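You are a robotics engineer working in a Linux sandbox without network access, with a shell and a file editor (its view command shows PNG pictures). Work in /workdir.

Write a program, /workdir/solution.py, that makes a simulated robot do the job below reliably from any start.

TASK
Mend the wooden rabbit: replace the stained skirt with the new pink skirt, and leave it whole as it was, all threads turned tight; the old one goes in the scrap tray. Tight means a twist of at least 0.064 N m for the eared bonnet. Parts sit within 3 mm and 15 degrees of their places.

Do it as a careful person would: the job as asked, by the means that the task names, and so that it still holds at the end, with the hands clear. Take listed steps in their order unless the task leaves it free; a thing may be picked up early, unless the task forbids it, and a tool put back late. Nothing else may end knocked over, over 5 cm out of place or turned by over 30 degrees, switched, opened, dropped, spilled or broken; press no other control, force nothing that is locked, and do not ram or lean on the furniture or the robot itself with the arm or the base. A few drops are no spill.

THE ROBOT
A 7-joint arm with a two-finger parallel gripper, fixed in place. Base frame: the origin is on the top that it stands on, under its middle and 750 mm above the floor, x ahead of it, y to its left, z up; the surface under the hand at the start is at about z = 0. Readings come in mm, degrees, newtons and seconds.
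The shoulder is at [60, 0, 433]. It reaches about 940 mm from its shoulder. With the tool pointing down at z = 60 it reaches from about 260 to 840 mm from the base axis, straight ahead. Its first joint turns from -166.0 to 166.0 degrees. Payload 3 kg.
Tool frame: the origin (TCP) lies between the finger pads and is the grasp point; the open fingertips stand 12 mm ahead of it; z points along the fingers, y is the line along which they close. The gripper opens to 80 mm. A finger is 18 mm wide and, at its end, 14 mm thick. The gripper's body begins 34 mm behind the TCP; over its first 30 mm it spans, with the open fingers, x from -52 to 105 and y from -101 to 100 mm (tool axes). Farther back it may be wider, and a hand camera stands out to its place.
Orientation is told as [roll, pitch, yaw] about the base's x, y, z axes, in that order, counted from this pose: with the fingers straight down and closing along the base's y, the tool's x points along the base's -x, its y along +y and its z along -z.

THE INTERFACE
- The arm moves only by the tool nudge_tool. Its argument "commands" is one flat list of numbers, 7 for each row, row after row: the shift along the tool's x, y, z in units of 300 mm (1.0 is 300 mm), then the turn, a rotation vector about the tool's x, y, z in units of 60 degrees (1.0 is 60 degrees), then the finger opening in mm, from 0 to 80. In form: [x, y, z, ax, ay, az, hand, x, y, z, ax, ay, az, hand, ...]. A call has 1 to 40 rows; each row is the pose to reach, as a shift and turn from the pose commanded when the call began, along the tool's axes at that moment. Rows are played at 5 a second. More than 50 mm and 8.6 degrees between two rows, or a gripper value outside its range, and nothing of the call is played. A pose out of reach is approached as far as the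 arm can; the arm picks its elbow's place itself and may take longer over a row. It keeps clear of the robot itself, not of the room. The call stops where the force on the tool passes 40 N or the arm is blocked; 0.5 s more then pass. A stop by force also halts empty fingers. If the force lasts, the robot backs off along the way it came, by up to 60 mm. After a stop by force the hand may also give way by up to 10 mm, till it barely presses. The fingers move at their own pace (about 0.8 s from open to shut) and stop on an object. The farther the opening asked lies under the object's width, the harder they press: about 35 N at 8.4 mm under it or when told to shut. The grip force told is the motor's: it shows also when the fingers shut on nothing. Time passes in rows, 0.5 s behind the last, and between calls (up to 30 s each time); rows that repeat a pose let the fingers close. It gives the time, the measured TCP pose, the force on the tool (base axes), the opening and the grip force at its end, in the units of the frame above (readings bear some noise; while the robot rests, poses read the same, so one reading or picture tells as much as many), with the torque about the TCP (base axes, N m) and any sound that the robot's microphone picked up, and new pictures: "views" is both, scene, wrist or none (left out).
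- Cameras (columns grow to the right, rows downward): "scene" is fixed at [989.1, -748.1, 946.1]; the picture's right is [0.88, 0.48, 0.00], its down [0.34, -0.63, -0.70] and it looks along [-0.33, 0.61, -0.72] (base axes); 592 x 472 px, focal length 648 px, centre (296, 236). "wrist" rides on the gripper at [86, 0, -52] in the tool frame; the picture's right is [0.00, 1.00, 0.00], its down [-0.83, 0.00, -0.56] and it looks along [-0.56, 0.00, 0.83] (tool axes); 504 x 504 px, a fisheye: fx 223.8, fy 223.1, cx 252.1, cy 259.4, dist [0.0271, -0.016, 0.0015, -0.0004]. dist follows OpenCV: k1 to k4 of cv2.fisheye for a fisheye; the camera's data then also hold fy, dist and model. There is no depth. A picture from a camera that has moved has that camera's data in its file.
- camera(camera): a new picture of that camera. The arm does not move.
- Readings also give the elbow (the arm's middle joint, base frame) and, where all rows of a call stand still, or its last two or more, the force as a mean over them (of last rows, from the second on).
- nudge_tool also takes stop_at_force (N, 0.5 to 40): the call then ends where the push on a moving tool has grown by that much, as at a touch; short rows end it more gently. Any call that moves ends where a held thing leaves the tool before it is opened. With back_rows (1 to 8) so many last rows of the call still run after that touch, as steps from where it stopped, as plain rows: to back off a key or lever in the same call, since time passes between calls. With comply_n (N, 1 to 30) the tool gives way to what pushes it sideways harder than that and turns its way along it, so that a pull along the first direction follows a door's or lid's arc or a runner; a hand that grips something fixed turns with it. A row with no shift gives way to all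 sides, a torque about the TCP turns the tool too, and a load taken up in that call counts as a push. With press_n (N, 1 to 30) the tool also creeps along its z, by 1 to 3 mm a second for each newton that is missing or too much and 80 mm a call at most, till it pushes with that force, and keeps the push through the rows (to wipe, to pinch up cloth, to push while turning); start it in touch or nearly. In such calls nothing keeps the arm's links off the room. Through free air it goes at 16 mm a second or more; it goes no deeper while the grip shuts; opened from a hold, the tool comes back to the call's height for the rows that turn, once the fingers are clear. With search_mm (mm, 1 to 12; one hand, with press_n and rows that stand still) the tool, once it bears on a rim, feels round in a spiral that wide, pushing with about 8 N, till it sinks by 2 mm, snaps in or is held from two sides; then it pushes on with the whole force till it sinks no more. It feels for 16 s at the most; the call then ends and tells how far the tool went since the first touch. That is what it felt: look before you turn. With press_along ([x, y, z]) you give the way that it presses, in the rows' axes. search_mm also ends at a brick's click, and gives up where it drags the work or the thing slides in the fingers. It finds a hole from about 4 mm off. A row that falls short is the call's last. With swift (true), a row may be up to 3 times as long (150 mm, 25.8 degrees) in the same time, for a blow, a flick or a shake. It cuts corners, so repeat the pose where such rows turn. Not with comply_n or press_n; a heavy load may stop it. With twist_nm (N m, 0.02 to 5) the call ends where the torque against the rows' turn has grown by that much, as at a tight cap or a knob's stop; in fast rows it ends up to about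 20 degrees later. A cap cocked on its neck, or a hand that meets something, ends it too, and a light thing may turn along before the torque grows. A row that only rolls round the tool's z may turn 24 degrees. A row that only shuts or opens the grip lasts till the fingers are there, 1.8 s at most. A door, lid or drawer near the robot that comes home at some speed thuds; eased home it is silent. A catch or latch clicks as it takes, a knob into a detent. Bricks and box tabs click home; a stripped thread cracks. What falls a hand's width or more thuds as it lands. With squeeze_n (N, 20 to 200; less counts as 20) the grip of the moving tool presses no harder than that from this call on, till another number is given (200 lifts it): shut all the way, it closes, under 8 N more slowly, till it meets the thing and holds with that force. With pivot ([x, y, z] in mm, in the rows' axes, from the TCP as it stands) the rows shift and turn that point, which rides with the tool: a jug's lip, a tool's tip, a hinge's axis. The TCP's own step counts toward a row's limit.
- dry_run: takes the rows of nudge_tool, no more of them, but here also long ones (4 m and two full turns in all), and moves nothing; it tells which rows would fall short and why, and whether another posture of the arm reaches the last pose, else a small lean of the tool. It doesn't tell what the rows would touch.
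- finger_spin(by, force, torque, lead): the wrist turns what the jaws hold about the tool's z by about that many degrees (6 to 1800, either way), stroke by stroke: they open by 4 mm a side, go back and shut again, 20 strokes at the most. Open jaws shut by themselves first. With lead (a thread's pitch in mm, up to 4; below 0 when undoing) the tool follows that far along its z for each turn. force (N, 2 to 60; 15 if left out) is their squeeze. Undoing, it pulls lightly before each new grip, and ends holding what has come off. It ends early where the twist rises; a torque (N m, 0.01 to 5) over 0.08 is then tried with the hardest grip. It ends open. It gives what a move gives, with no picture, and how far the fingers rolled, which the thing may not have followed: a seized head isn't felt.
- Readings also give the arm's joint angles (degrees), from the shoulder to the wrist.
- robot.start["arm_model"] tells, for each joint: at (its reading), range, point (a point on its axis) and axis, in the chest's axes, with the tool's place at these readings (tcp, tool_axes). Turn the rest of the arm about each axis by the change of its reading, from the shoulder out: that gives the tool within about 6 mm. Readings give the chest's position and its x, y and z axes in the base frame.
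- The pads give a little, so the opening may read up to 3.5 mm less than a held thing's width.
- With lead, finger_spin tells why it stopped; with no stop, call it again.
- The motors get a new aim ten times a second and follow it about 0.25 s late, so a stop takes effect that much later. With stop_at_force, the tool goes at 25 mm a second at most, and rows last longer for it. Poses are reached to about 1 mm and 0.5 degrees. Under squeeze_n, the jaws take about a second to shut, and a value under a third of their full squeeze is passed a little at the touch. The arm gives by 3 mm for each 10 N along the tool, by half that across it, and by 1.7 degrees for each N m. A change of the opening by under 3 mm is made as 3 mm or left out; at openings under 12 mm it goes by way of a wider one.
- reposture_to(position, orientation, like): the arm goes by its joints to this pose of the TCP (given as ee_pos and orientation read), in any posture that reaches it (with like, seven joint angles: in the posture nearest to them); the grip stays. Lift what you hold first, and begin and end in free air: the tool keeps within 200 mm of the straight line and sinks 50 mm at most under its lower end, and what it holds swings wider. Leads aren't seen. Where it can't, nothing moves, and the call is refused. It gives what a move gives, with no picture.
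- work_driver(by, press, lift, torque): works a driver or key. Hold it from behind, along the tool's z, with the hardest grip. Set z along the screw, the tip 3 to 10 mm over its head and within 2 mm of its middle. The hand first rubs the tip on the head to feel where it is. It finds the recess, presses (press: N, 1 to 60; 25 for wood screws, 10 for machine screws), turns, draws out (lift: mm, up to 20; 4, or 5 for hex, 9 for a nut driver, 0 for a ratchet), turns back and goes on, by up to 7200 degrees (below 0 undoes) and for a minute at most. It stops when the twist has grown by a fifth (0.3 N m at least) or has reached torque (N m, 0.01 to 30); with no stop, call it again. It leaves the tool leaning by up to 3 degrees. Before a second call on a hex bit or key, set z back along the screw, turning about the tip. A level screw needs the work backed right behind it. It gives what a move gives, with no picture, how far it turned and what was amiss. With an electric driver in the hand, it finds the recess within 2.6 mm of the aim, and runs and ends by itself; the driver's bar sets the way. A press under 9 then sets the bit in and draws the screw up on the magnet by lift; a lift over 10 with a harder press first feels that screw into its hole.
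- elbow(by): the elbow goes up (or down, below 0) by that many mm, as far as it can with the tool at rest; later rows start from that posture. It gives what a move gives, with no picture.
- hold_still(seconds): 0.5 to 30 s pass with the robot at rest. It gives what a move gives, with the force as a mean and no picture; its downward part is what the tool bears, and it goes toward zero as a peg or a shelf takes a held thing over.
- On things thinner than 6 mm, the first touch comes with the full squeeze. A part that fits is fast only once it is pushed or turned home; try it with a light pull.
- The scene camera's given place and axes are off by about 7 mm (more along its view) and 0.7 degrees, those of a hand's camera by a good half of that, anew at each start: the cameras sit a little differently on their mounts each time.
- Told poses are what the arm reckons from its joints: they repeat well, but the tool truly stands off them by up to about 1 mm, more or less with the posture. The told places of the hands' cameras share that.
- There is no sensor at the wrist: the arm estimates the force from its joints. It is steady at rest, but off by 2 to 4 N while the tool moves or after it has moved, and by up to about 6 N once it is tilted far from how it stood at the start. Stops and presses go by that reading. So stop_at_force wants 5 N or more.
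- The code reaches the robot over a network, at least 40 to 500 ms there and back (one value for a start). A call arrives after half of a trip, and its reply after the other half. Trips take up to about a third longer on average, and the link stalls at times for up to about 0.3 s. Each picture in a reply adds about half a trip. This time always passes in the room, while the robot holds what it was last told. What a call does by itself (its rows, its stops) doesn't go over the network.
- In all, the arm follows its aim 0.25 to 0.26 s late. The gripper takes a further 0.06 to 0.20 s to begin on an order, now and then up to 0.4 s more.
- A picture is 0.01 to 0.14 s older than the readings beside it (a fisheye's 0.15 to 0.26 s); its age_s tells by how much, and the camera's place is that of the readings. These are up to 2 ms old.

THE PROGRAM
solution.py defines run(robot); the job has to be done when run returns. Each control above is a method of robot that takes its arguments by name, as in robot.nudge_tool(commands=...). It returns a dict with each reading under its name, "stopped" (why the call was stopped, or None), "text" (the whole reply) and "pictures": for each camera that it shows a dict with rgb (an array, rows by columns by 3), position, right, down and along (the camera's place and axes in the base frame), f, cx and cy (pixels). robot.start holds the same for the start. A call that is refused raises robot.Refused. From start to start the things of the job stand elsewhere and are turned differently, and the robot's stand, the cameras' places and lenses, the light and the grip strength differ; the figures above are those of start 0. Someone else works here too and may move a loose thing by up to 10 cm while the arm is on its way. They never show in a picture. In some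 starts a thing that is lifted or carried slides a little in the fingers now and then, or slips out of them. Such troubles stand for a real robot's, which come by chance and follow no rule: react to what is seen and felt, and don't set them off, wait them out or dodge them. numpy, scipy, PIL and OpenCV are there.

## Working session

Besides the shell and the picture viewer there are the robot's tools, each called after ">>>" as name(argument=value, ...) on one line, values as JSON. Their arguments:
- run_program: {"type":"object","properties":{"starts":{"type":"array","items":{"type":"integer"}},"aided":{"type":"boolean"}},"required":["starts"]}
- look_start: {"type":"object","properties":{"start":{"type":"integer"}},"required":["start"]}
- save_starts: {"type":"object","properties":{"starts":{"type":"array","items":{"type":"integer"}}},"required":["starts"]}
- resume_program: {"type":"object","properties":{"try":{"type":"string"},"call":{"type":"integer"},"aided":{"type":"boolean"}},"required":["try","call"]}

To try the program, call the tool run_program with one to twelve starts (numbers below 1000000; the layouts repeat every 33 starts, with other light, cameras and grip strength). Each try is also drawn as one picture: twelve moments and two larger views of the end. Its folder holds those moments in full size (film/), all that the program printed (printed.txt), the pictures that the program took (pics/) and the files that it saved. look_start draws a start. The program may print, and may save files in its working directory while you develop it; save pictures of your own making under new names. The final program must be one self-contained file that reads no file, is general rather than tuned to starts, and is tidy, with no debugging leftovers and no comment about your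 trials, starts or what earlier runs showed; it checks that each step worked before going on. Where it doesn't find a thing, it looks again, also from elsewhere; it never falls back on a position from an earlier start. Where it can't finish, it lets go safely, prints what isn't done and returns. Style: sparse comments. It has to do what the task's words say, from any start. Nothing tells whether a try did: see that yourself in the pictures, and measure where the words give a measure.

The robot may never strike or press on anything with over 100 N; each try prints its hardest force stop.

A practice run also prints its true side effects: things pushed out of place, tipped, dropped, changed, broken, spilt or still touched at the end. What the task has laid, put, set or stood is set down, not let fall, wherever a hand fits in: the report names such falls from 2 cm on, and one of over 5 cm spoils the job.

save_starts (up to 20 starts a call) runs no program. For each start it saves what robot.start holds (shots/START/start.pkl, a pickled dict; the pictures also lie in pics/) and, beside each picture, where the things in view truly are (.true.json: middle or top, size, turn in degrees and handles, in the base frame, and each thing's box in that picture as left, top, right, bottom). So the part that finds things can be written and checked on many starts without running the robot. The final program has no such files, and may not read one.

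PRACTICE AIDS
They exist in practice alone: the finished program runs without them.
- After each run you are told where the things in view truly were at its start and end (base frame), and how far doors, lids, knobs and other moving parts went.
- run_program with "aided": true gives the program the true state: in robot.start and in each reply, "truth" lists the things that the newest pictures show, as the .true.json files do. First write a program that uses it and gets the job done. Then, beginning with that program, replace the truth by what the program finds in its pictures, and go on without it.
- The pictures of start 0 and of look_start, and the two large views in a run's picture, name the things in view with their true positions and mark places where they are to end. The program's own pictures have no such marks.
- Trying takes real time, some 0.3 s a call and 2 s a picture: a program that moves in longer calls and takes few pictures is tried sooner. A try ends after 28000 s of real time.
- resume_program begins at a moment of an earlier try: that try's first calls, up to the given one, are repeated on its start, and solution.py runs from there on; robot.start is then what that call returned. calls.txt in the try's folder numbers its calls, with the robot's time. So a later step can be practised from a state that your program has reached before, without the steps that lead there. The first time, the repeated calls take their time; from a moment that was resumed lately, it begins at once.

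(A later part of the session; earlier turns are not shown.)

```bash
cd /workdir; cat dev/lg.sh dev/seq.sh; N=70 dev/lg.sh 041_start63 540 860 | cut -c1-220
```

```text
#!/bin/bash
# lg.sh run t0 t1 [all]: the log between two times
awk -v a=$2 -v b=$3 '$1>=a && $1<=b' /workdir/runs/$1/log.txt | if [ -z "$4" ]; then grep -v "^ *[0-9]* *#[0-9]* \(nudge\|repos\|picture\)\|step at"; else cat; fi | sed 's/  */ /g; s/\[ /[/g; s/ \]/]/g' | cut -c1-150 | head -${N:-50}
#!/bin/bash
for r in "$@"; do echo "== $r"; grep -E "^ *[0-9]+ [A-Z]" /workdir/runs/$r/log.txt | sed 's/  */ /g; s/ cpu.*//; s/held //; s/Trouble(.//; s/TROUBLE in/!!/; s/the force on the tool passed its limit/FORCE/; s/ (the read.*//; s/stained skirt/old/; s/pink skirt/pink/' | grep -v "THREAD\|RECOVER" | cut -c1-48 | tr '\n' ';' | cut -c1-${N:-1100}; echo; done
 540 went way 46 of 596 cost -3.7 heading 60 dip 55 dq [2 0 -2 0 0 0 0]
 546 went way 384 of 596 cost -6.2 heading -120 dip 55 dq [0 0 0 0 0 0 0]
 549 went way 330 of 596 cost -5.2 heading 180 dip 60 dq [0 0 0 0 0 0 0]
 550 locate 1.42 0s stand at [298 -78 0] err [-1.4 -0.2 0.] f -96 df -0 tilt 0/0
 550 seated 0.00 0s stained skirt at [297 -78 24] err [-214.6 -49.2 19.9] f -147 df 148 tilt 0/0
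 558 went way 66 of 226 cost -3.4 heading 60 dip 55 dq [2 0 -2 0 1 0 0]
 563 went way 29 of 226 cost -5.6 heading 120 dip 90 dq [0 0 0 0 0 0 0]
 567 went way 53 of 226 cost -4.9 heading -150 dip 90 dq [1 0 -1 0 1 0 -1]
 570 went way 15 of 226 cost -3.4 heading 180 dip 90 dq [1 0 -1 0 2 0 -1]
 572 lying 1.34 4s stained skirt at [512 -30 4] err [-0.5 -1. 0.] f -147 df 152 tilt 0/0
 572 FETCH stained skirt cpu 70
 583 went way 0 of 207 cost 7.0 heading -19 dip 78 dq [0 0 0 0 0 0 0]
 586 locate 1.42 0s stained skirt at [511 -29 4] err [-0.6 -0.1 0.] f -147 df 152 tilt 0/0
 592 locate 1.37 0s stained skirt at [512 -29 4] err [-0.5 -0.1 0.] f -147 df 152 tilt 0/0
 605 TROUBLE in fetch Slip('the part slipped in the fingers')
 605 RECOVER held stained skirt cpu 74
 615 FIND stained skirt cpu 74
 618 went way 6 of 602 cost -3.6 heading -90 dip 90 dq [-1 0 1 0 0 0 0]
 624 went way 175 of 602 cost -5.6 heading 90 dip 90 dq [2 3 -1 0 -2 -2 2]
 628 went way 181 of 602 cost -5.1 heading 60 dip 40 dq [0 0 0 0 0 0 0]
 629 locate 1.42 0s stand at [298 -78 0] err [-1. -0.2 0.] f -96 df 0 tilt 0/0
 629 seated 0.00 0s stained skirt at [298 -78 22] err [-225. -43.4 17.6] f -141 df 141 tilt 0/0
 636 went way 26 of 208 cost -3.4 heading 150 dip 90 dq [1 0 -1 0 1 0 -1]
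 641 went way 154 of 208 cost -4.6 heading -150 dip 105 dq [2 0 -1 1 3 -1 -3]
 644 went way 11 of 208 cost -3.5 heading 180 dip 90 dq [0 0 0 0 2 0 -1]
 648 went way 59 of 208 cost -3.6 heading 120 dip 90 dq [0 0 0 0 2 0 -2]
 649 lying 1.18 4s stained skirt at [522 -36 4] err [-0.5 -1. 0.] f -141 df 151 tilt 0/0
 649 FETCH stained skirt cpu 82
 658 went way 0 of 294 cost 6.9 heading 100 dip 78 dq [0 0 0 0 0 0 0]
 660 locate 1.34 0s stained skirt at [522 -36 4] err [-1. -0.7 -0.] f -141 df 151 tilt 0/0
 666 locate 1.37 0s stained skirt at [522 -36 4] err [-0.8 -1.1 -0.] f -141 df 151 tilt 0/0
 676 TROUBLE in fetch Trouble('the fingers missed the stained skirt')
 676 RECOVER cpu 85
 688 FIND stained skirt cpu 85
 690 went way 23 of 615 cost -3.9 heading 120 dip 90 dq [0 0 0 0 0 0 0]
 697 went way 171 of 615 cost -5.5 heading -60 dip 90 dq [-1 2 0 0 2 -1 -1]
 701 went way 144 of 615 cost -5.0 heading -120 dip 60 dq [-2 0 2 0 0 0 0]
 703 locate 1.40 0s stand at [298 -79 0] err [-0.8 -0.7 0.] f -96 df 0 tilt 0/0
 703 seated 0.00 0s stained skirt at [298 -79 25] err [-224. -47.9 20.8] f -141 df 138 tilt 0/0
 709 went way 36 of 224 cost -3.5 heading 150 dip 90 dq [-2 0 2 0 -1 0 1]
 714 went way 91 of 224 cost -4.5 heading -150 dip 90 dq [0 0 0 0 -1 0 1]
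 718 went way 96 of 224 cost -3.5 heading 180 dip 90 dq [-1 0 1 0 -1 -1 1]
 722 went way 28 of 224 cost -3.2 heading 120 dip 90 dq [1 0 -1 0 1 0 0]
 723 lying 1.17 4s stained skirt at [522 -33 4] err [-0.2 -1.5 0.] f -141 df 159 tilt 0/0
 723 FETCH stained skirt cpu 94
 736 went way 0 of 225 cost 6.6 heading -103 dip 65 dq [0 0 0 0 0 0 0]
 738 locate 1.41 0s stained skirt at [522 -32 4] err [0.2 -0.7 0.] f -141 df 159 tilt 0/0
 744 locate 1.37 0s stained skirt at [522 -32 4] err [0.3 -0.9 0.] f -141 df 159 tilt 0/0
 758 TROUBLE in fetch Slip('the part slipped in the fingers')
 758 RECOVER held stained skirt cpu 98
 768 FIND stained skirt cpu 98
 770 went way 54 of 611 cost -4.0 heading -120 dip 60 dq [2 0 -2 0 0 0 0]
 774 went way 383 of 611 cost -5.9 heading 90 dip 55 dq [2 0 -2 0 0 0 0]
 778 went way 269 of 611 cost -5.3 heading 150 dip 60 dq [0 0 0 0 0 0 0]
 779 locate 1.40 0s stand at [298 -78 0] err [-1. -0.5 0.] f -96 df -0 tilt 0/0
 779 seated 0.00 0s stained skirt at [298 -79 25] err [-220.3 -37.6 21.3] f -123 df 123 tilt 0/0
 787 went way 36 of 258 cost -3.6 heading 60 dip 55 dq [0 0 0 0 0 0 0]
 793 went way 83 of 258 cost -5.6 heading 120 dip 90 dq [0 0 0 0 0 0 0]
 800 went way 142 of 258 cost -4.6 heading -150 dip 105 dq [2 -1 -1 1 6 -1 -5]
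 804 went way 10 of 258 cost -3.5 heading 180 dip 90 dq [-1 0 1 0 0 0 0]
 806 lying 1.18 4s stained skirt at [518 -41 4] err [0. -0.5 0.] f -123 df 121 tilt 0/0
 806 FETCH stained skirt cpu 107
 817 went way 0 of 93 cost 5.1 heading -38 dip 90 dq [0 0 0 0 -1 0 1]
 819 locate 1.30 0s stained skirt at [518 -41 4] err [0.3 0.4 0.] f -123 df 121 tilt 0/0
 826 locate 1.20 0s stained skirt at [518 -40 4] err [0.1 0.6 0.] f -123 df 120 tilt 0/0
 842 SCRAP held stained skirt cpu 109
 843 check_grip 0.00 4s stained skirt at [518 -40 128] err [-5. 1.7 0.] f -117 df 114 tilt 0/0
 860 went way 0 of 197 cost 2.4 heading -126 dip 90 dq [1 0 -1 0 2 0 -1]
```

```bash
cd /workdir; cat src/30_room.py src/40_plan.py
```

```text
# ---------------------------------------------------------------- what stands about

CELL, LAYER, CLUTTER, CEILING = 5, 4, 285, 480


def plain_ground(view):
    """Masks of the bare table, and of the table and the floor: large even areas, wooden or dark."""
    light = view.tone[..., 2]
    grain = cv2.GaussianBlur((light - cv2.GaussianBlur(light, (0, 0), 2)) ** 2, (0, 0), 1.2)
    wood = np.linalg.norm(cv2.blur(view.tone[..., :2], (3, 3)) - TONES[TABLE][:2], axis=-1) < 0.14
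    masks = []
    for kind, least in ((wood, 300), (~wood & (light < -0.3), 4000)):
        areas, _ = ndimage.label(ndimage.binary_opening(kind & (grain < 0.03 ** 2) & (view.open > 0), iterations=2))
        large = (areas > 0) & (np.bincount(areas.ravel())[areas] > least)
        masks.append(ndimage.binary_dilation(large, iterations=2))
    return np.float32(masks[0]), np.float32(masks[0] | masks[1])


def stereo_heights(views, grid):
    """For each pixel of each view, the height at which the other views agree with it; huge if at none."""
    size, window = (2 * len(grid),) * 2, (9, 9)
    pixels = np.dstack(np.indices(views[0].open.shape)[::-1])[1::3, 1::3]
    slopes = [rays[..., :2] / np.maximum(-rays[..., 2:], 0.05) for rays in (view.rays(pixels) for view in views)]
    bests, heights = (np.full((len(views), *pixels.shape[:2]), value, np.float32) for value in (0.5, 1000))
    for z in range(0, CLUTTER, 5):
        maps = [cv2.resize(view.project(grid + z * UP), size) for view in views]
        seen = [cv2.blur(lookup(view.open, m), window) > 0.99 for view, m in zip(views, maps)]
        detail = [lookup(view.tone[..., 2], m) for view, m in zip(views, maps)]
        detail = [d - cv2.blur(d, window) for d in detail]
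        detail = [d * s / np.sqrt(cv2.blur(d * d, window) + 0.02 ** 2) for d, s in zip(detail, seen)]
        for view, mine, slope, best, height in zip(views, detail, slopes, bests, heights):
            agree = np.sort([cv2.blur(mine * other, window) for other in detail if other is not mine], 0)[-2:].mean(0)
            places = view.origin[:2] + slope * (view.origin[2] - z) - grid[0, 0, :2]
            score = cv2.blur(lookup(agree, places[..., ::-1] * 2 / CELL + 0.5), (3, 3))
            height[score > best] = z
            best[:] = np.maximum(best, score)
    heights = ndimage.grey_opening(ndimage.median_filter(heights, (1, 3, 3)), (1, 5, 5))
    return [cv2.resize(h, views[0].open.shape, interpolation=cv2.INTER_NEAREST) for h in heights]


class Room:
    """A height map round the rabbit. What has not been seen counts as tall clutter."""

    def __init__(self, centre, lens):
        self.grid, self.lens = square(500, CELL) + at(centre, 0), lens
        self.set(np.full(self.grid.shape[:2], CLUTTER), np.zeros(self.grid.shape[:2], bool))

    def chart(self, views, things):
        """Lowers the map wherever the views see through to something farther; the things are left out."""
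        levels = np.arange(10, CLUTTER, 10)
        under = np.min([thing.footprint(self.grid) for thing in things], 0) < 14
        slab = under_slab(self.grid, 15)
        votes, sights = np.zeros((2, len(levels), *under.shape))
        wood = under.copy()
        for view, surface in zip(views, stereo_heights(views, self.grid)):
            table, ground = plain_ground(view)
            wood |= view.sample(table, self.grid)[0] > 0.5
            for i, z in enumerate(levels):
                pixels = view.project(self.grid + z * UP)
                seen = lookup(view.open, pixels) > 0.99
                sights[i] += seen
                votes[i] += seen * (2 * lookup(ground, pixels) + (lookup(surface, pixels, cv2.INTER_NEAREST) < z))
        heights, standing = np.zeros(under.shape), np.ones_like(under)
        for z, solid, sure in zip(levels, (votes < 1.9) & ~under & ~slab, sights >= 3):
            standing = ndimage.binary_opening(solid & ndimage.binary_dilation(standing), np.ones((2, 2)))
            standing = ndimage.binary_dilation(standing, iterations=4, mask=solid & sure)
            heights[standing] = z + 5
        self.set(heights, wood & (heights == 0) & ~slab)

    def set(self, heights, bare):
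        """`inland` tells how far a place lies inside the bare part of the table, `brink` how far from the table's edge."""
        self.brink = ndimage.distance_transform_edt(bare | (heights > 0)) * CELL
        self.inland = (ndimage.distance_transform_edt(bare) - ndimage.distance_transform_edt(~bare)) * CELL
        heights[[0, -1]] = heights[:, [0, -1]] = CLUTTER
        self.heights, self.spaces = heights, np.full((*heights.shape, CEILING // LAYER), np.inf, np.float32)
        for level in range(15, CLUTTER + 1, 10):
            beside = cv2.distanceTransform(np.uint8(heights <= level - 5), cv2.DIST_L2, 5)[..., None] * CELL
            over = np.maximum(np.arange(LAYER / 2, CEILING, LAYER, dtype=np.float32) - level, 0)
            np.minimum(self.spaces, np.sqrt(beside ** 2 + over ** 2), out=self.spaces)

    def cells(self, points):
        index = np.rint((points[..., :2] - self.grid[0, 0, :2]) / CELL).astype(int)
        return tuple(np.moveaxis(np.clip(index, 0, len(self.grid) - 1), -1, 0))

    def gaps(self, centres, radii, things):
        """How far each sphere stays from everything but the table itself. The map is rough, so a gap to it counts less."""
        layers = np.clip(centres[..., 2], 0, CEILING - 1).astype(int) // LAYER
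        gaps = [0.6 * self.spaces[(*self.cells(centres), layers)] + 0.4 * radii,
                np.linalg.norm(np.maximum(np.abs(centres - SLAB[0]) - SLAB[1], 0), axis=-1),
                np.hypot(np.linalg.norm(centres[..., :2], axis=-1) - FOOT, np.maximum(centres[..., 2] - SLAB[0][2], 0)),
                np.linalg.norm(centres[..., :2] - MAST[0], axis=-1) - MAST[1],
                np.linalg.norm(centres - self.lens, axis=-1) - 70]
        return np.min(gaps + [thing.distance(centres) for thing in things], 0) - radii


# ---------------------------------------------------------------- choosing postures

@dataclass
class Way:
    """Poses for the hand to follow from free air, with the arm's postures along them."""
    choice: object
    cost: float
    p: np.ndarray
    R: np.ndarray
    q: np.ndarray = None


def tightness(gap):
    return 8 * np.exp(-np.maximum(gap, 0) / 10)


def between(values, count=3):
    """The values along axis 1 with further ones in between."""
    steps = np.arange((values.shape[1] - 1) * count + 1) / count
    return np.einsum("ij,nj...->ni...", np.maximum(1 - np.abs(steps[:, None] - np.arange(values.shape[1])), 0), values)


class Planner:
    def __init__(self, arm, room):
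        self.arm, self.kin, self.room, self.failed = arm, arm.kin, room, []

    def shunned(self, q):
        """The cost of postures like those of a way that has failed."""
        return sum(9 * np.exp(-np.abs(q - old.q)[..., :6].max((-1, -2)) / 20) for old in self.failed if old.q.shape == q.shape[-2:])

    def hand_gaps(self, p, R, things, opening, load=0):
        hand = np.vstack([hand_spheres(opening), WRIST_SPHERES, (0, 0, 0, load)])
        return self.room.gaps(p[..., None, :] + hand[:, :3] @ R.swapaxes(-1, -2), hand[:, 3], things).min(-1)

    def clearance(self, q, things, opening=80, handled=()):
        """How far the arm stays from the room, the things and itself. The hand may be near `handled` things."""
        centres, radii = self.kin.spheres(q, opening)
        links, hand = slice(4, len(LINK_SPHERES)), slice(len(LINK_SPHERES), None)
        arm = self.room.gaps(centres[:, links], radii[links], [*things, *handled])
        return np.min([np.minimum(arm, centres[:, links, 2] - radii[links]).min(1) - 5,
                       self.room.gaps(centres[:, hand], radii[hand], things).min(1),
                       self.kin.self_gap(centres, radii) - 8], 0)

    def rank(self, ways, things, opening=80, handled=(), load=0, limit=50, least=2):
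        """Gives the ways postures and sorts them by room and reach; drops those that can't be gone."""
        if not ways:
            return []
        costs, p, R = (np.array([getattr(way, key) for way in ways], float) for key in ("cost", "p", "R"))
        wrists = np.linalg.norm(p - 215 * R[..., 2] - self.kin.shoulder, axis=-1)
        strain = np.exp((wrists.max(1) - 690) / 30) + np.exp((280 - wrists.min(1)) / 50)
        picks = np.argsort(costs + strain)[:25 * limit]
        gaps = self.hand_gaps(between(p[picks]), between(R[picks]), things, opening, load).min(1)
        order = np.argsort((costs + strain)[picks] + tightness(gaps) + 1e6 * (gaps <= least))[:min(limit, (gaps > least).sum())]
        if not len(order):
            return []
        count, mid, picks = p.shape[1], p.shape[1] // 2, picks[order]
        seeds = np.concatenate([self.kin.seeds(p[picks, mid]), np.tile(self.arm.q, (len(picks), 1, 1))], 1)
        picks, gaps = np.repeat(picks, seeds.shape[1]), np.repeat(gaps[order], seeds.shape[1])
        q = np.zeros((len(picks), count, 7))
        q[:, mid], good = self.kin.inverse(p[picks, mid], R[picks, mid], seeds.reshape(-1, 7), settle=22)
        for i in [*range(mid + 1, count), *range(mid - 1, -1, -1), None]:
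            picks, gaps, q = picks[good], gaps[good], q[good]
            if not len(picks):
                return []
            if i is not None:
                q[:, i], good = self.kin.inverse(p[picks, i], R[picks, i], q[:, i - np.sign(i - mid)])
        gaps = np.minimum(gaps, self.clearance(q.reshape(-1, 7), things, opening, handled).reshape(-1, count).min(1))
        margins = self.kin.margin(q).min(1)
        costs = (costs[picks] + tightness(gaps) + 8 * np.exp(-margins / 7) + np.abs(q[:, 0] - self.arm.q)[:, :6].max(1) / 120
                 + np.abs(np.diff(q[..., :6], axis=1)).max(-1, initial=0).sum(1) / 150 + self.shunned(q))
        return [replace(ways[picks[i]], cost=costs[i], p=p[picks[i]], R=R[picks[i]], q=q[i])
                for i in np.argsort(costs) if gaps[i] > least and margins[i] > 3]

    def clashes(self, parts, ways):
        """What it costs to have each of the poses of a part standing in each of the ways."""
        places, gaps = np.array([part.middle[:2] for part in parts]), []
        for way in ways:
            centres, radii = self.kin.spheres(way.q, 76)
            spheres = np.vstack([np.c_[centres.reshape(-1, 3), np.tile(radii, len(way.q))], (*way.p[-1], 30)])
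            spheres = spheres[spheres[:, 2] - spheres[:, 3] < 100]
            level = np.maximum(np.linalg.norm(places[:, None] - spheres[:, :2], axis=-1) - parts[0].radius, 0)
            gaps.append((np.hypot(level, np.maximum(spheres[:, 2] - parts[0].height, 0)) - spheres[:, 3]).min(1, initial=99))
        return (tightness(np.array(gaps)) + 25 * (np.array(gaps) < 4)).T

    def route(self, goal, things, load, inland):
        """Postures that lead clear of everything to the goal, or None.

        A load reaches that far round the TCP; it is kept about `inland` mm inside the bare table."""
        begin = self.arm.q

        def room_at(q):
            """The gap to everything, the tool's height, and how far it is inside the bare table."""
            tcp = self.kin.forward(q)[0]
            gap = np.minimum(self.clearance(q, things), self.room.gaps(tcp, load, things))
            return np.stack([gap, tcp[:, 2], self.room.inland[self.room.cells(tcp)]], -1)

        def length(a, b):
            return np.linalg.norm(a - b, axis=-1)

        def clear(a, b):
            q = np.linspace(a, b, 27, axis=-2)[..., 1:-1, :].reshape(-1, 7)
            gap = np.min(at_ends[:, :1] - 1 + 0.25 * length(q, ends[:, None]), 0)
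            room = room_at(q)
            return ((room[:, 0] >= np.minimum(gap, 20)) & (room[:, 1:] >= wanted).all(1)).reshape(-1, 25).all(1)

        ends = np.array([begin, goal])
        at_ends = room_at(ends)
        wanted = np.minimum((95, inland), at_ends[:, 1:].min(0) - 10)
        if clear(begin, goal)[0]:
            return [goal]
        spread = np.linspace(8, 45, 300)[:, None] * np.random.default_rng(0).normal(size=(3, 300, 7))
        vias = np.vstack([(begin + goal) / 2 + spread[0], begin + spread[1] / 2, goal + spread[2] / 2])
        vias = np.clip(vias, self.kin.limits[:, 0] + 8, self.kin.limits[:, 1] - 8)
        vias = vias[(room_at(vias) >= (35, 105, wanted[1])).all(1)]
        vias = vias[np.argsort(length(begin, vias) + length(vias, goal))[:250]]
        if not len(vias):
            return None
        outward, inward = clear(begin, vias), clear(vias, goal)
        if (outward & inward).any():
            return [vias[outward & inward][0], goal]
        first, second = (vias[i] for i in np.nonzero(outward[:, None] & inward))
        picks = np.argsort(length(begin, first) + 2 * length(first, second) + length(second, goal))[:250]
        picks = picks[clear(first[picks], second[picks])] if len(picks) else picks
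        return [first[picks[0]], second[picks[0]], goal] if len(picks) else None
```

```bash
cd /workdir; N=40 dev/lg.sh 041_start63 590 606 all | cut -c1-220; echo ...;  N=30 dev/lg.sh 041_start63 664 677 all | cut -c1-220; echo ...; N=40 dev/lg.sh 041_start63 824 843 all | cut -c1-220; cat src/20_arm.py
```

```text
 590 #298 nudge 13 f7 [511.3, -28.6, 86.2] F [0.4, -0.4, -1.0] Tz 0.01 w 75.6 [-24 34 10 135 -90 9 -87] 
 592 #300 picture 50
 592 locate 1.37 0s stained skirt at [512 -29 4] err [-0.5 -0.1 0.] f -147 df 152 tilt 0/0
 593 #301 nudge 1 [511.3, -28.5, 86.7] F [0.5, 0.0, -0.6] Tz -0.07 w 75.6 [-24 34 10 135 -90 9 -88] 
 596 #302 nudge 11 f7 [511.3, -28.8, 34.5] F [0.3, -1.7, 1.8] Tz 0.03 w 75.6 [-23 43 9 128 -104 10 -75] 
 597 #303 nudge 2 f5 [511.4, -28.7, 32.0] F [0.0, -2.1, 1.6] Tz -0.01 w 75.6 [-23 43 10 128 -104 10 -74] 
 603 #304 nudge 1 [511.7, -28.5, 32.1] F [-0.3, -2.2, 1.2] Tz 0.02 w 56.7 [-23 44 9 128 -104 10 -74] 
 605 #305 nudge 10 f7 [511.8, -28.7, 67.1] F [1.3, -1.4, 8.2] Tz 0.05 w 0.0 [-22 37 9 132 -97 8 -80] stopped in row 8: FSTOP
 605 TROUBLE in fetch Slip('the part slipped in the fingers')
 605 step at call 305
 605 RECOVER held stained skirt cpu 74
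...
 665 #337 nudge 13 f7 [523.0, -37.2, 84.7] F [0.6, -0.4, -2.1] Tz 0.03 w 75.9 [-4 32 0 134 31 22 46] 
 666 #339 picture 59
 666 locate 1.37 0s stained skirt at [522 -36 4] err [-0.8 -1.1 -0.] f -141 df 151 tilt 0/0
 668 #340 nudge 1 [523.1, -37.2, 85.0] F [0.6, -0.3, -2.3] Tz 0.03 w 75.9 [-4 32 0 134 31 22 46] 
 671 #341 nudge 11 f7 [523.4, -38.3, 33.7] F [1.3, -1.1, -0.3] Tz 0.09 w 75.9 [-6 41 2 130 33 17 43] stopped in row 11: FSTOP
 672 #342 nudge 1 f7 [521.9, -37.0, 33.6] F [1.4, -1.2, -1.4] Tz 0.05 w 75.9 [-6 41 2 130 33 17 43] 
 673 #343 nudge 2 f5 [522.3, -37.2, 33.4] F [2.2, -1.2, -0.6] Tz -0.07 w 75.9 [-6 41 2 130 33 17 43] stopped in row 2: FSTOP
 674 #344 nudge 1 [522.3, -37.2, 33.5] F [2.2, -1.1, -1.1] Tz -0.07 w 75.6 [-6 41 2 130 33 17 43] 
 676 #345 nudge 1 [523.3, -37.1, 35.8] F [0.8, -1.9, 3.5] Tz -0.01 w 50.1 [-6 40 2 130 33 17 43] 
 676 TROUBLE in fetch Trouble('the fingers missed the stained skirt')
 676 step at call 345
 676 RECOVER cpu 85
...
 824 #421 nudge 15 f7 [518.1, -40.4, 80.0] F [0.0, -1.1, 0.6] Tz -0.05 w 75.9 [-27 34 15 137 -42 12 -115] 
 826 #423 picture 77
 826 locate 1.20 0s stained skirt at [518 -40 4] err [0.1 0.6 0.] f -123 df 120 tilt 0/0
 827 #424 nudge 1 [517.7, -40.8, 79.8] F [-1.2, -1.4, 0.0] Tz -0.02 w 75.9 [-28 34 15 137 -42 13 -115] 
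 830 #425 nudge 11 f7 [517.4, -40.3, 27.7] F [-1.2, -0.1, -0.3] Tz 0.01 w 75.9 [-21 43 8 132 -46 8 -111] 
 831 #426 nudge 2 f5 [517.7, -40.6, 25.1] F [-1.3, -0.1, -0.5] Tz 0.06 w 75.9 [-21 44 8 132 -46 8 -111] 
 837 #427 nudge 1 [517.8, -40.5, 25.2] F [-1.4, -0.4, -1.3] Tz 0.09 w 57.3 [-21 44 8 132 -46 7 -111] heard: thud, thud
 840 #428 nudge 11 f7 [517.8, -40.2, 79.5] F [-0.4, -0.9, -2.0] Tz -0.15 w 57.0 [-28 35 16 137 -42 13 -115] 
 842 #429 nudge 7 [517.6, -40.4, 149.2] F [0.6, 0.0, -2.4] Tz 0.03 w 57.0 [-38 23 28 142 -32 20 -123] 
 842 step at call 429
 842 SCRAP held stained skirt cpu 109
 843 #431 picture 78
 843 check_grip 0.00 4s stained skirt at [518 -40 128] err [-5. 1.7 0.] f -117 df 114 tilt 0/0


# ---------------------------------------------------------------- moving the arm

CARRY = 10  # mm a row: a part is carried slowly


class Slip(Trouble):
    """The held part has left the fingers."""


class Bump(Trouble):
    """The arm has run into something."""


class OutOfReach(Trouble):
    """The arm has stopped short of a pose."""


class Arm:
    """Keeps the commanded pose (p, R) apart from the measured one (tcp, tool).

    An opening under `least` means that the held part is gone."""

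    def __init__(self, robot):
        self.robot, self.kin = robot, Kinematics(robot.start)
        self.opening, self.least, self.mount = 80, -1, np.zeros(6)
        self.cast = colour_cast(robot.start["pictures"]["wrist"])
        self.read(robot.start)
        self.sync()

    @property
    def loaded(self):
        return self.least > 0

    def read(self, reply):
        self.reply, self.width = reply, reply["width"]
        self.q, self.tcp = np.array(reply["joint angles"]), np.array(reply["ee_pos"], float)
        self.tool = Rotation.from_euler("xyz", reply["orientation"], degrees=True).as_matrix() @ DOWN

    def sync(self):
        self.p, self.R = self.tcp, self.tool

    def rows(self, poses):
        rows = [[*self.R.T @ (p - self.p) / 300, *rotvec(self.R.T @ R) / 60, self.opening] for p, R in poses]
        return np.ravel(rows).tolist()

    def follow(self, poses, **options):
        """Plays the poses; tells whether a touch ended them."""
        for i in range(0, len(poses), 40):
            chunk = poses[i:i + 40]
            self.read(self.robot.nudge_tool(commands=self.rows(chunk), **options))
            try:
                self.check()
            except Trouble as trouble:
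                self.sync()
                if "stop_at_force" in options and isinstance(trouble, Bump):
                    return True
                raise
            self.p, self.R = chunk[-1]
        return False

    def line(self, p, R, step):
        shift, spin = p - self.p, rotvec(R @ self.R.T)
        count = int(np.ceil(max(np.linalg.norm(shift) / step, np.linalg.norm(spin) / 7, 1)))
        return [(self.p + shift * i / count, turn(spin * i / count) @ self.R) for i in range(1, count + 1)]

    def move(self, p, R=None, step=None, **options):
        return self.follow(self.line(p, self.R if R is None else R, step or (CARRY if self.loaded else 30)), **options)

    def feel(self, p, R=None, step=5, force=6, **options):
        """A guarded move; tells whether it met something."""
        return self.move(p, R, step, stop_at_force=force, **options)

    def reach(self, p, R=None, force=7, **options):
        """A guarded move that has to get there. The force reading is noisy, so a stop counts only if it repeats."""
        for attempt in range(5):
            before = self.tcp
            if not self.feel(p, R, force=force, **options):
                return
            if attempt and np.linalg.norm(self.tcp - before) < 1.5:
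                break
        raise Trouble("something is in the hand's way")

    def lower(self, p, slack=4):
        """Goes down until something bears, which should be no more than `slack` over p."""
        if self.p[2] > p[2] + slack + 2:
            self.reach(p + (slack + 2) * UP)
        for _ in range(6):
            before = self.tcp[2]
            if not self.feel(p - 20 * UP, step=1.5, force=5):
                raise Trouble("the part found nothing to stand on")
            if self.tcp[2] < p[2] + 2 or before - self.tcp[2] < 0.5:
                break
        if self.tcp[2] > p[2] + slack:
            raise Trouble("the part would not go down")

    def settle(self):
        """Takes out what the arm lags behind its command."""
        p, R = self.p, self.R
        self.move(2 * p - self.tcp, R @ self.tool.T @ R)
        self.p, self.R = p, R

    def wiggle(self, p):
        """Rubs in small circles round p."""
        self.follow([(p + 1.2 * ray(heading), self.R) for heading in range(0, 540, 36)] + [(p, self.R)])

    def roll(self, angle, press=0, pitch=0, rate=8):
        """Turns about the upright, rising as on a thread and held down by `press` meanwhile."""
        angles = np.linspace(0, angle, int(np.ceil(abs(angle) / rate)) + 1)
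        poses = [(self.p + pitch * a / 360 * UP, turn(a * UP) @ self.R) for a in angles]
        self.follow([(p - press * UP, R) for p, R in poses] + poses[-1:])

    def fingers(self, opening, squeeze=200):
        self.opening = opening
        self.follow([(self.p, self.R)], squeeze_n=squeeze)

    def glide(self, q):
        """Takes the tool slowly along the way that it would go to the posture."""
        p, R = self.kin.forward(np.linspace(self.q, q, 41))[:2]
        rows = (np.linalg.norm(np.diff(p, axis=0), axis=1).sum() / CARRY
                + np.linalg.norm(rotvec(R[1:] @ R[:-1].swapaxes(1, 2)), axis=1).sum() / 5)
        picks = np.linspace(40, 0, min(int(rows) + 1, 40), endpoint=False).astype(int)[::-1]
        self.read(self.robot.nudge_tool(commands=self.rows(zip(p[picks], R[picks]))))
        self.sync()
        with suppress(OutOfReach):
            self.check()

    def reposture(self, q, longest=70):
        """Goes to a posture by the joints, in steps short enough to keep to the straight way between them."""
        longest = min(longest, 25) if self.loaded else longest
        begin, count = self.q, int((np.abs(q - self.q) / (1, 1, 1, 1, 1, 1, 2.5)).max() // longest) + 1
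        for i in range(1, count + 1):
            like = begin + (q - begin) * i / count
            p, R = (value[0] for value in self.kin.forward(like[None])[:2])
            orientation = Rotation.from_matrix(R @ DOWN).as_euler("xyz", degrees=True)
            try:
                if self.loaded:
                    self.glide(like)
                self.read(self.robot.reposture_to(position=p.tolist(), orientation=orientation.tolist(), like=like.tolist()))
            except self.robot.Refused:
                if longest < 20:
                    raise
                return self.reposture(q, longest / 2)
            self.sync()
            self.check()

    def check(self):
        stopped = self.reply["stopped"]
        if "held thing" in (stopped or "") or self.width < self.least:
            raise Slip("the part slipped in the fingers")
        if stopped:
            raise Bump(stopped)
        if "out of reach" in self.reply["text"]:
            raise OutOfReach("a pose was out of reach")

    def wait(self, seconds=0.5):
        self.read(self.robot.hold_still(seconds=seconds))

    def look(self):
        self.wait()
        self.check()
        return View(self.robot.camera(camera="wrist")["pictures"]["wrist"], self.cast, self.mount, self.width)
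```

```bash
cd /workdir; cat src/10_kin.py src/12_shapes.py
```

```text
# ---------------------------------------------------------------- the arm's shape and reach

# Spheres (joints before it, x, y, z, radius) with the arm straight up, from the shoulder.
LINK_SPHERES = np.array([
    (0, -30, 0, -270, 122), (0, 0, 0, -170, 70), (1, 0, -30, -80, 65), (1, 0, -65, 0, 65),
    (2, 0, 65, 0, 65), (2, 0, 25, 90, 65), (2, 0, 0, 170, 62), (3, 20, 15, 240, 62),
    (3, 82, 55, 316, 58), (4, 82, -55, 316, 58), (4, 20, -15, 390, 60), (5, 0, 0, 470, 60),
    (5, 0, 40, 530, 50), (5, 0, 75, 590, 38), (5, 0, 80, 640, 42), (5, 0, 80, 700, 52),
    (6, 0, 0, 700, 54), (6, -45, 0, 700, 52), (6, -88, 0, 660, 50), (6, -88, 0, 715, 50),
    (7, -88, 0, 775, 47)], float)
PALM_SPHERES = np.array(
    [(x, y, z, r) for y in np.linspace(-82, 82, 7) for x, z, r in ((0, -54, 24), (-5, -88, 27))]
    + [(-41, 0, -57, 17), (-41, 0, -76, 17), (93, 0, -63, 21), (60, 0, -82, 12),
       (-14, -66, -116, 24), (14, -66, -116, 24)], float)
WRIST_SPHERES = np.array([(0, 0, -140, 47), (0, 0, -200, 50), (0, 0, -255, 50)], float)


def hand_spheres(opening):
    half = opening / 2
    fingers = [(0, s * (half + y), z, r) for s in (-1, 1) for y, z, r in ((7, 3, 11), (9, -11, 12), (15, -25, 13))]
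    return np.vstack([PALM_SPHERES, fingers])


class Kinematics:
    """Works on many postures at once; angles in degrees."""

    def __init__(self, start):
        model = start["arm_model"]
        axes, origin = np.array(start["chest axes"]).T, np.array(start["chest position"])
        self.limits = np.array(model["range"])
        self.points = np.array(model["point"]) @ axes.T + origin
        self.axes = unit(np.array(model["axis"]) @ axes.T)
        self.tcp, self.tool = axes @ model["tcp"] + origin, axes @ np.array(model["tool_axes"]).T
        tcp, tool, points, axes = self.forward(-np.array([model["at"]]))
        self.tcp, self.tool, self.points, self.axes = tcp[0], tool[0], points[0], axes[0]
        self.shoulder = self.points[1]

    def frames(self, q):
        R, t = [np.tile(np.eye(3), (len(q), 1, 1))], [np.zeros((len(q), 3))]
        for axis, point, angle in zip(self.axes, self.points, np.radians(q).T):
            K = np.cross(np.eye(3), axis)
            Q = np.eye(3) + np.sin(angle)[:, None, None] * K + (1 - np.cos(angle))[:, None, None] * (K @ K)
            R.append(R[-1] @ Q)
            t.append(t[-1] + (R[-2] - R[-1]) @ point)
        return np.stack(R, 1), np.stack(t, 1)

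    def forward(self, q):
        R, t = self.frames(q)
        points = np.einsum("njab,jb->nja", R[:, :7], self.points) + t[:, :7]
        axes = np.einsum("njab,jb->nja", R[:, :7], self.axes)
        return R[:, 7] @ self.tcp + t[:, 7], R[:, 7] @ self.tool, points, axes

    def margin(self, q):
        return np.minimum(q - self.limits[:, 0], self.limits[:, 1] - q).min(-1)

    def inverse(self, p, R, q, steps=12, settle=0):
        """Postures near q that reach the poses; the first `settle` steps also seek the middle of the ranges."""
        q = np.array(q, float)
        low, high = self.limits.T
        for i in range(settle + steps + 1):
            tcp, tool, points, axes = self.forward(q)
            miss = np.hstack([(p - tcp) / 300, np.radians(rotvec(R @ tool.transpose(0, 2, 1)))])
            if i == settle + steps:
                return q, np.linalg.norm(miss, axis=1) < 0.004
            J = np.concatenate([np.cross(axes, tcp[:, None] - points) / 300, axes], 2)
            Jt = J.transpose(0, 2, 1)
            away = 1.2 * (np.exp((low - q) / 4) - np.exp((q - high) / 4)) * (i < settle + steps - 3)
            if i < settle:
                away = 0.6 * (np.exp((low - q) / 18) - np.exp((q - high) / 18))
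                away[:, 2] -= q[:, 2] / 900
            rest = miss[..., None] - Jt @ away[..., None]
            step = (J @ np.linalg.solve(Jt @ J + 5e-4 * np.eye(6), rest))[..., 0] + away
            step *= np.minimum(1, 0.4 / np.maximum(np.abs(step).max(1, keepdims=True), 1e-9))
            q += np.degrees(step)
            if i < settle / 2:
                q[:, 6] = wrap(q[:, 6] - self.limits[6].mean()) + self.limits[6].mean()
                q[:, :6] = np.clip(q[:, :6], low[:6], high[:6])
            else:
                q = np.clip(q, low, high)

    def seeds(self, p):
        """A few first guesses for each place: elbow above, swung to either side, and wrist flipped."""
        shapes = np.array([(0, 30, 0, 120, 0, 45, 0), (-25, 50, 15, 110, 90, 70, 25), (25, 50, -15, 110, -90, 70, -25),
                           (-60, 50, 50, 150, 60, 100, -60), (60, 50, -50, 150, -60, 100, -30),
                           (-45, 15, 55, 150, 150, -20, -45), (45, 15, -55, 150, -150, -20, -45)], float)
        q = np.tile(shapes, (len(p), 1, 1))
        q[..., 0] += bearing((p - self.shoulder).T)[:, None]
        return np.clip(q, *self.limits.T)

    def spheres(self, q, opening):
        R, t = self.frames(q)
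        link = LINK_SPHERES[:, 0].astype(int)
        hand = hand_spheres(opening)
        links = np.einsum("nsab,sb->nsa", R[:, link], LINK_SPHERES[:, 1:4] + self.shoulder) + t[:, link]
        hands = (hand[:, :3] @ self.tool.T + self.tcp) @ R[:, 7].transpose(0, 2, 1) + t[:, 7, None]
        return np.concatenate([links, hands], 1), np.r_[LINK_SPHERES[:, 4], hand[:, 3]]

    @staticmethod
    def self_gap(centres, radii):
        gaps = np.linalg.norm(centres[:, :7, None] - centres[:, None, 13:], axis=-1)
        return (gaps - radii[:7, None] - radii[13:]).min((1, 2))


# ---------------------------------------------------------------- the things of the job

TABLE, GREEN, GREY, WHITE, PINK, BLUE, YELLOW, STAINED, BEIGE, SLATE, PURPLE, DARK, STEEL = range(13)
# Logarithms of red to green, of blue to green, and of the brightness to the table's.
TONES = {TABLE: (0.26, -0.37, 0), GREEN: (-0.39, -0.44, -0.45), GREY: (0.05, -0.04, 0), WHITE: (0.02, -0.05, 0.4),
         PINK: (0.39, 0.1, 0), BLUE: (-0.42, 0.3, -0.1), YELLOW: (0.1, -0.44, 0), STAINED: (0.19, -0.06, -0.2),
         BEIGE: (0.07, -0.16, 0), SLATE: (-0.04, 0.02, -0.35)}


def drum(colour, low, high, foot, top=None):
    flare = 0 if top is None else top - foot
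    return colour, low * UP, np.diag([1.0, 1, high - low]), (foot ** 2, 2 * foot * flare, flare ** 2), (0, 1)


def blob(colour, centre, radii, spin=(0, 0, 0), span=(-1, 1)):
    return colour, np.array(centre, float), turn(spin) * radii, (1, 0, -1), span


def pair(colour, centre, radii, spin=(0, 0, 0)):
    return [blob(colour, np.multiply(centre, (1, s, 1)), radii, np.multiply(spin, (s, 1, s))) for s in (1, -1)]


def slat(centre, radii, spin):
    return SLATE, np.array(centre, float), turn(spin) * radii, (1, 0, 0), (-1, 1)


def bore(height):
    return drum(DARK, -0.05, height + 0.05, 3.4)


def skirt(cloth, lining):
    return [drum(cloth, 0.1, 14, 28), drum(cloth, 14, 38.3, 28, 20.1), drum(lining, 0, 1, 27), drum(lining, 38.3, 50, 17.4), bore(50)]


# Solids in each thing's own axes: x to its front, z up from the middle of its foot.
SHAPES = {
    "stand": [drum(GREEN, 0, 9.2, 52), drum(GREY, 9, 22, 18.6), *pair(GREY, (25.5, 11.8, 16.8), (18.2, 8.4, 5)),
              drum(STEEL, 22, 169.3, 3), drum(STEEL, 169.3, 171, 3, 2.2)],
    "stained skirt": skirt(STAINED, BEIGE),
    "pink skirt": skirt(PINK, WHITE),
    "bodice": [drum(BLUE, 0, 26.8, 16, 17.8), drum(BLUE, 26.8, 38, 17.8, 12.6), bore(38),
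               *pair(BLUE, (0, 19.6, 28.2), (6.6, 5.9, 7)),
               *pair(GREY, (6, 21.2, 20.2), (4.8, 4.3, 13.5), (0, -31, 0)),
               *pair(GREY, (16.8, 14.9, 11.6), (10.4, 5.3, 3.5), (0, 0, -36))],
    "collar": [drum(WHITE, 0, 10, 21.2), bore(10)],
    "head": [blob(GREY, (0, 0, 20.45), (22.6, 22.6, 24), span=(-0.852, 0.815)), bore(40),
             blob(WHITE, (17.9, 0, 15.6), (12.5, 11.8, 9.2)), blob(PINK, (29.3, 0, 15), (2.3, 3, 2.5)),
             *pair(DARK, (18.4, 9.4, 27.7), (2.6, 2.6, 2.6))],
    "ball": [blob(GREY, (0, 0, 20), (22.9, 22.9, 22.9))],
    "bonnet": [drum(YELLOW, 0, 3.1, 27), drum(PURPLE, 3.1, 7.9, 15.6), drum(YELLOW, 7.9, 17.4, 14.8),
               drum(YELLOW, 17.4, 21.5, 14.8, 11.9), *pair(GREY, (0, 9.4, 42), (3.6, 6.9, 24.7), (-9, 0, 0)),
               *pair(PINK, (2.1, 9.7, 43.7), (2, 4.3, 18), (-9, 0, 0))],
    "tray": [slat((0, 0, 2), (2, 50, 59), (0, 90, 0)),
             *(slat((0, y, 11), (12, 2.5, 59), (0, 90, 0)) for y in (-48.5, 48.5)),
             *(slat((x, 0, 11), (2.5, 12, 49), (90, 0, 0)) for x in (-58.5, 58.5))],
}
SIZES = {"stand": (52, 171), "stained skirt": (28, 50), "pink skirt": (28, 50), "bodice": (29, 38),
         "collar": (22, 10), "head": (31, 40), "ball": (31, 40), "bonnet": (27, 66), "tray": (78, 22)}
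# How far each part leans when it lies on its side.
LYING = {"stained skirt": (90, 107), "pink skirt": (90, 107), "bodice": (35, 65, 90, 115, 145), "collar": (90,),
         "head": (90,), "bonnet": (113,)}
ROUND = ("stained skirt", "pink skirt", "collar")


def surface(shape):
    rings = [(ray(np.arange(0, 360, 20)) * np.sqrt(max(a + b * z + c * z * z, 0)) + z * UP) @ axes.T + centre
             for _, centre, axes, (a, b, c), span in shape for z in np.linspace(*span, 7)]
    return np.vstack(rings)


SURFACES = {name: surface(shape) for name, shape in SHAPES.items()}


class Thing:
    def __init__(self, name, p, facing=0):
        self.name, self.shape = name, SHAPES[name]
        self.radius, self.height = SIZES[name]
        self.colours = list(dict.fromkeys(solid[0] for solid in self.shape))[:1 + ("skirt" in name)]
        self.reach = np.hypot(self.radius, self.height / 2) + 1
        self.p, self.R = np.array(p, float), turn(facing * UP)

    @property
    def middle(self):
        return self.p + self.R[:, 2] * self.height / 2

    @property
    def facing(self):
        return bearing(self.R[:, 0])

    @property
    def tilt(self):
        return float(np.degrees(np.arccos(np.clip(self.R[2, 2], -1, 1))))

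    def cage(self):
        ring = ray(np.arange(0, 360, 30)) * self.radius
        return np.vstack([ring, ring + self.height * UP]) @ self.R.T + self.p

    def footprint(self, points):
        """How far beside the thing the points lie."""
        x, y, _ = np.moveaxis((points - self.middle) @ turn(self.facing * UP), -1, 0)
        return np.maximum(np.abs(x) - 60, np.abs(y) - 50) if self.name == "tray" else np.hypot(x, y) - self.radius

    def distance(self, points):
        x, y, z = np.moveaxis((points - self.p) @ self.R, -1, 0)
        if self.name == "tray":
            return np.hypot(np.abs(np.maximum(np.abs(x) - 58.5, np.abs(y) - 48.5)), np.maximum(z - 20.5, 0)) - 1.5
        bulk = [(52, 10), (42, 22), (3, 171)] if self.name == "stand" else [(self.radius, self.height)]
        return np.min([np.hypot(np.maximum(np.hypot(x, y) - radius, 0), np.maximum(np.maximum(z - height, -z), 0))
                       for radius, height in bulk], 0)

    def shift(self, by, spin=np.eye(3), pivot=0):
        self.p, self.R = spin @ (self.p - pivot) + pivot + by, spin @ self.R
        return self

    def copy(self):
        return copy.copy(self)

    def resting(self, place, R):
        """A copy with the axes R, its middle over the place and its lowest point at the place's height."""
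        thing = self.copy()
        thing.p, thing.R = place - at(R[:, 2] * self.height / 2, (SURFACES[self.name] @ R[2]).min()), R
        return thing
```

```bash
cd /workdir; N=45 dev/lg.sh 041_start15 505 600 | cut -c1-200; echo ...; N=25 dev/lg.sh 041_start15 845 900 | cut -c1-200; N=1500 dev/seq.sh 041_start15
```

```text
 514 locate 1.70 0s collar at [447 296 0] err [0.1 -0.5 0.] f -151 df 0 tilt 0/0
 514 TAKE_OFF bodice cpu 60
 519 went way 0 of 38 cost 4.2 heading -114 dip 40 dq [-3 0 3 0 -1 0 1]
 522 locate 1.49 0s stand at [264 185 0] err [-0.9 0. 0.] f -24 df -1 tilt 0/0
 528 locate 1.45 0s stand at [264 185 0] err [-0.9 -0.2 0.] f -24 df -0 tilt 0/0
 548 PARK held bodice cpu 61
 549 check_grip 1.34 0s bodice at [293 250 190] err [0.1 -0.3 1.3] f -25 df 0 tilt 0/0
 571 went way 0 of 153 cost 9.7 heading 160 dip 39 dq [-2 -1 1 0 -1 0 1]
 572 check_grip 1.31 0s bodice at [206 57 123] err [-0.2 0.1 0.9] f -111 df 0 tilt 1/1
 590 locate 1.50 0s bodice at [208 56 0] err [-0.7 -0.4 0.] f -110 df -1 tilt 0/0
 590 TAKE_OFF stained skirt cpu 64
 596 went way 0 of 102 cost 4.2 heading -157 dip 20 dq [-1 0 1 0 0 0 0]
 599 locate 1.53 0s stand at [264 185 0] err [-0.8 -0.4 0.] f -24 df -0 tilt 0/0
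...
 849 FETCH bodice cpu 81
 851 went way 0 of 24 cost 8.2 heading 144 dip 40 dq [0 0 0 0 0 0 0]
 854 locate 1.53 0s bodice at [207 56 0] err [-1. -0.4 0.] f -110 df -0 tilt 0/0
 863 TROUBLE in fetch Trouble('the bodice is not where it was')
 863 RECOVER cpu 82
 875 FIND bodice cpu 82
 878 went way 3 of 368 cost -3.7 heading 180 dip 55 dq [-1 0 0 0 0 0 0]
 882 went way 243 of 368 cost -5.6 heading -60 dip 55 dq [-1 0 1 0 0 0 0]
 886 went way 94 of 368 cost -4.5 heading -120 dip 55 dq [-1 0 1 0 0 0 0]
 888 locate 1.53 0s stand at [264 185 0] err [-1.1 0.1 0.] f -24 df -1 tilt 0/0
 888 seated 0.00 1s bodice at [264 185 69] err [128.6 86.8 68.6] f -111 df -117 tilt 0/0
 892 went way 119 of 959 cost -3.8 heading -150 dip 60 dq [-1 0 1 0 0 0 0]
 899 went way 407 of 959 cost -6.2 heading 90 dip 55 dq [0 0 0 0 0 0 0]
== 041_start15
 0 SURVEY; 65 DRAG pink; 101 FIND pink; 140 TAKE_OFF bonnet; 259 PARK bonnet; 311 INSPECT; 334 TAKE_OFF head; 370 PARK head; 442 TAKE_OFF collar; 473 PARK collar; 514 TAKE_OFF bodice; 548 PARK bodice; 590 TAKE_OFF old; 628 SCRAP old; 675 FETCH pink; 704 PARK pink; 771 FETCH pink; 802 PUT_ON pink; 849 FETCH bodice; 863 !! fetch the bodice is not where it was'); 875 FIND bodice; 917 !! find the bodice is not in sight'); 924 FIND bodice; 1010 !! find the bodice is not in sight'); 1017 FIND bodice; 1056 !! find the bodice is not in sight'); 1063 FIND bodice; 1103 !! find the bodice is not in sight'); 1110 FIND bodice; 1152 !! find the bodice is not in sight'); 1158 FIND bodice; 1199 !! find the bodice is not in sight'); 1199 GIVE_UP; 1212 END;
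```

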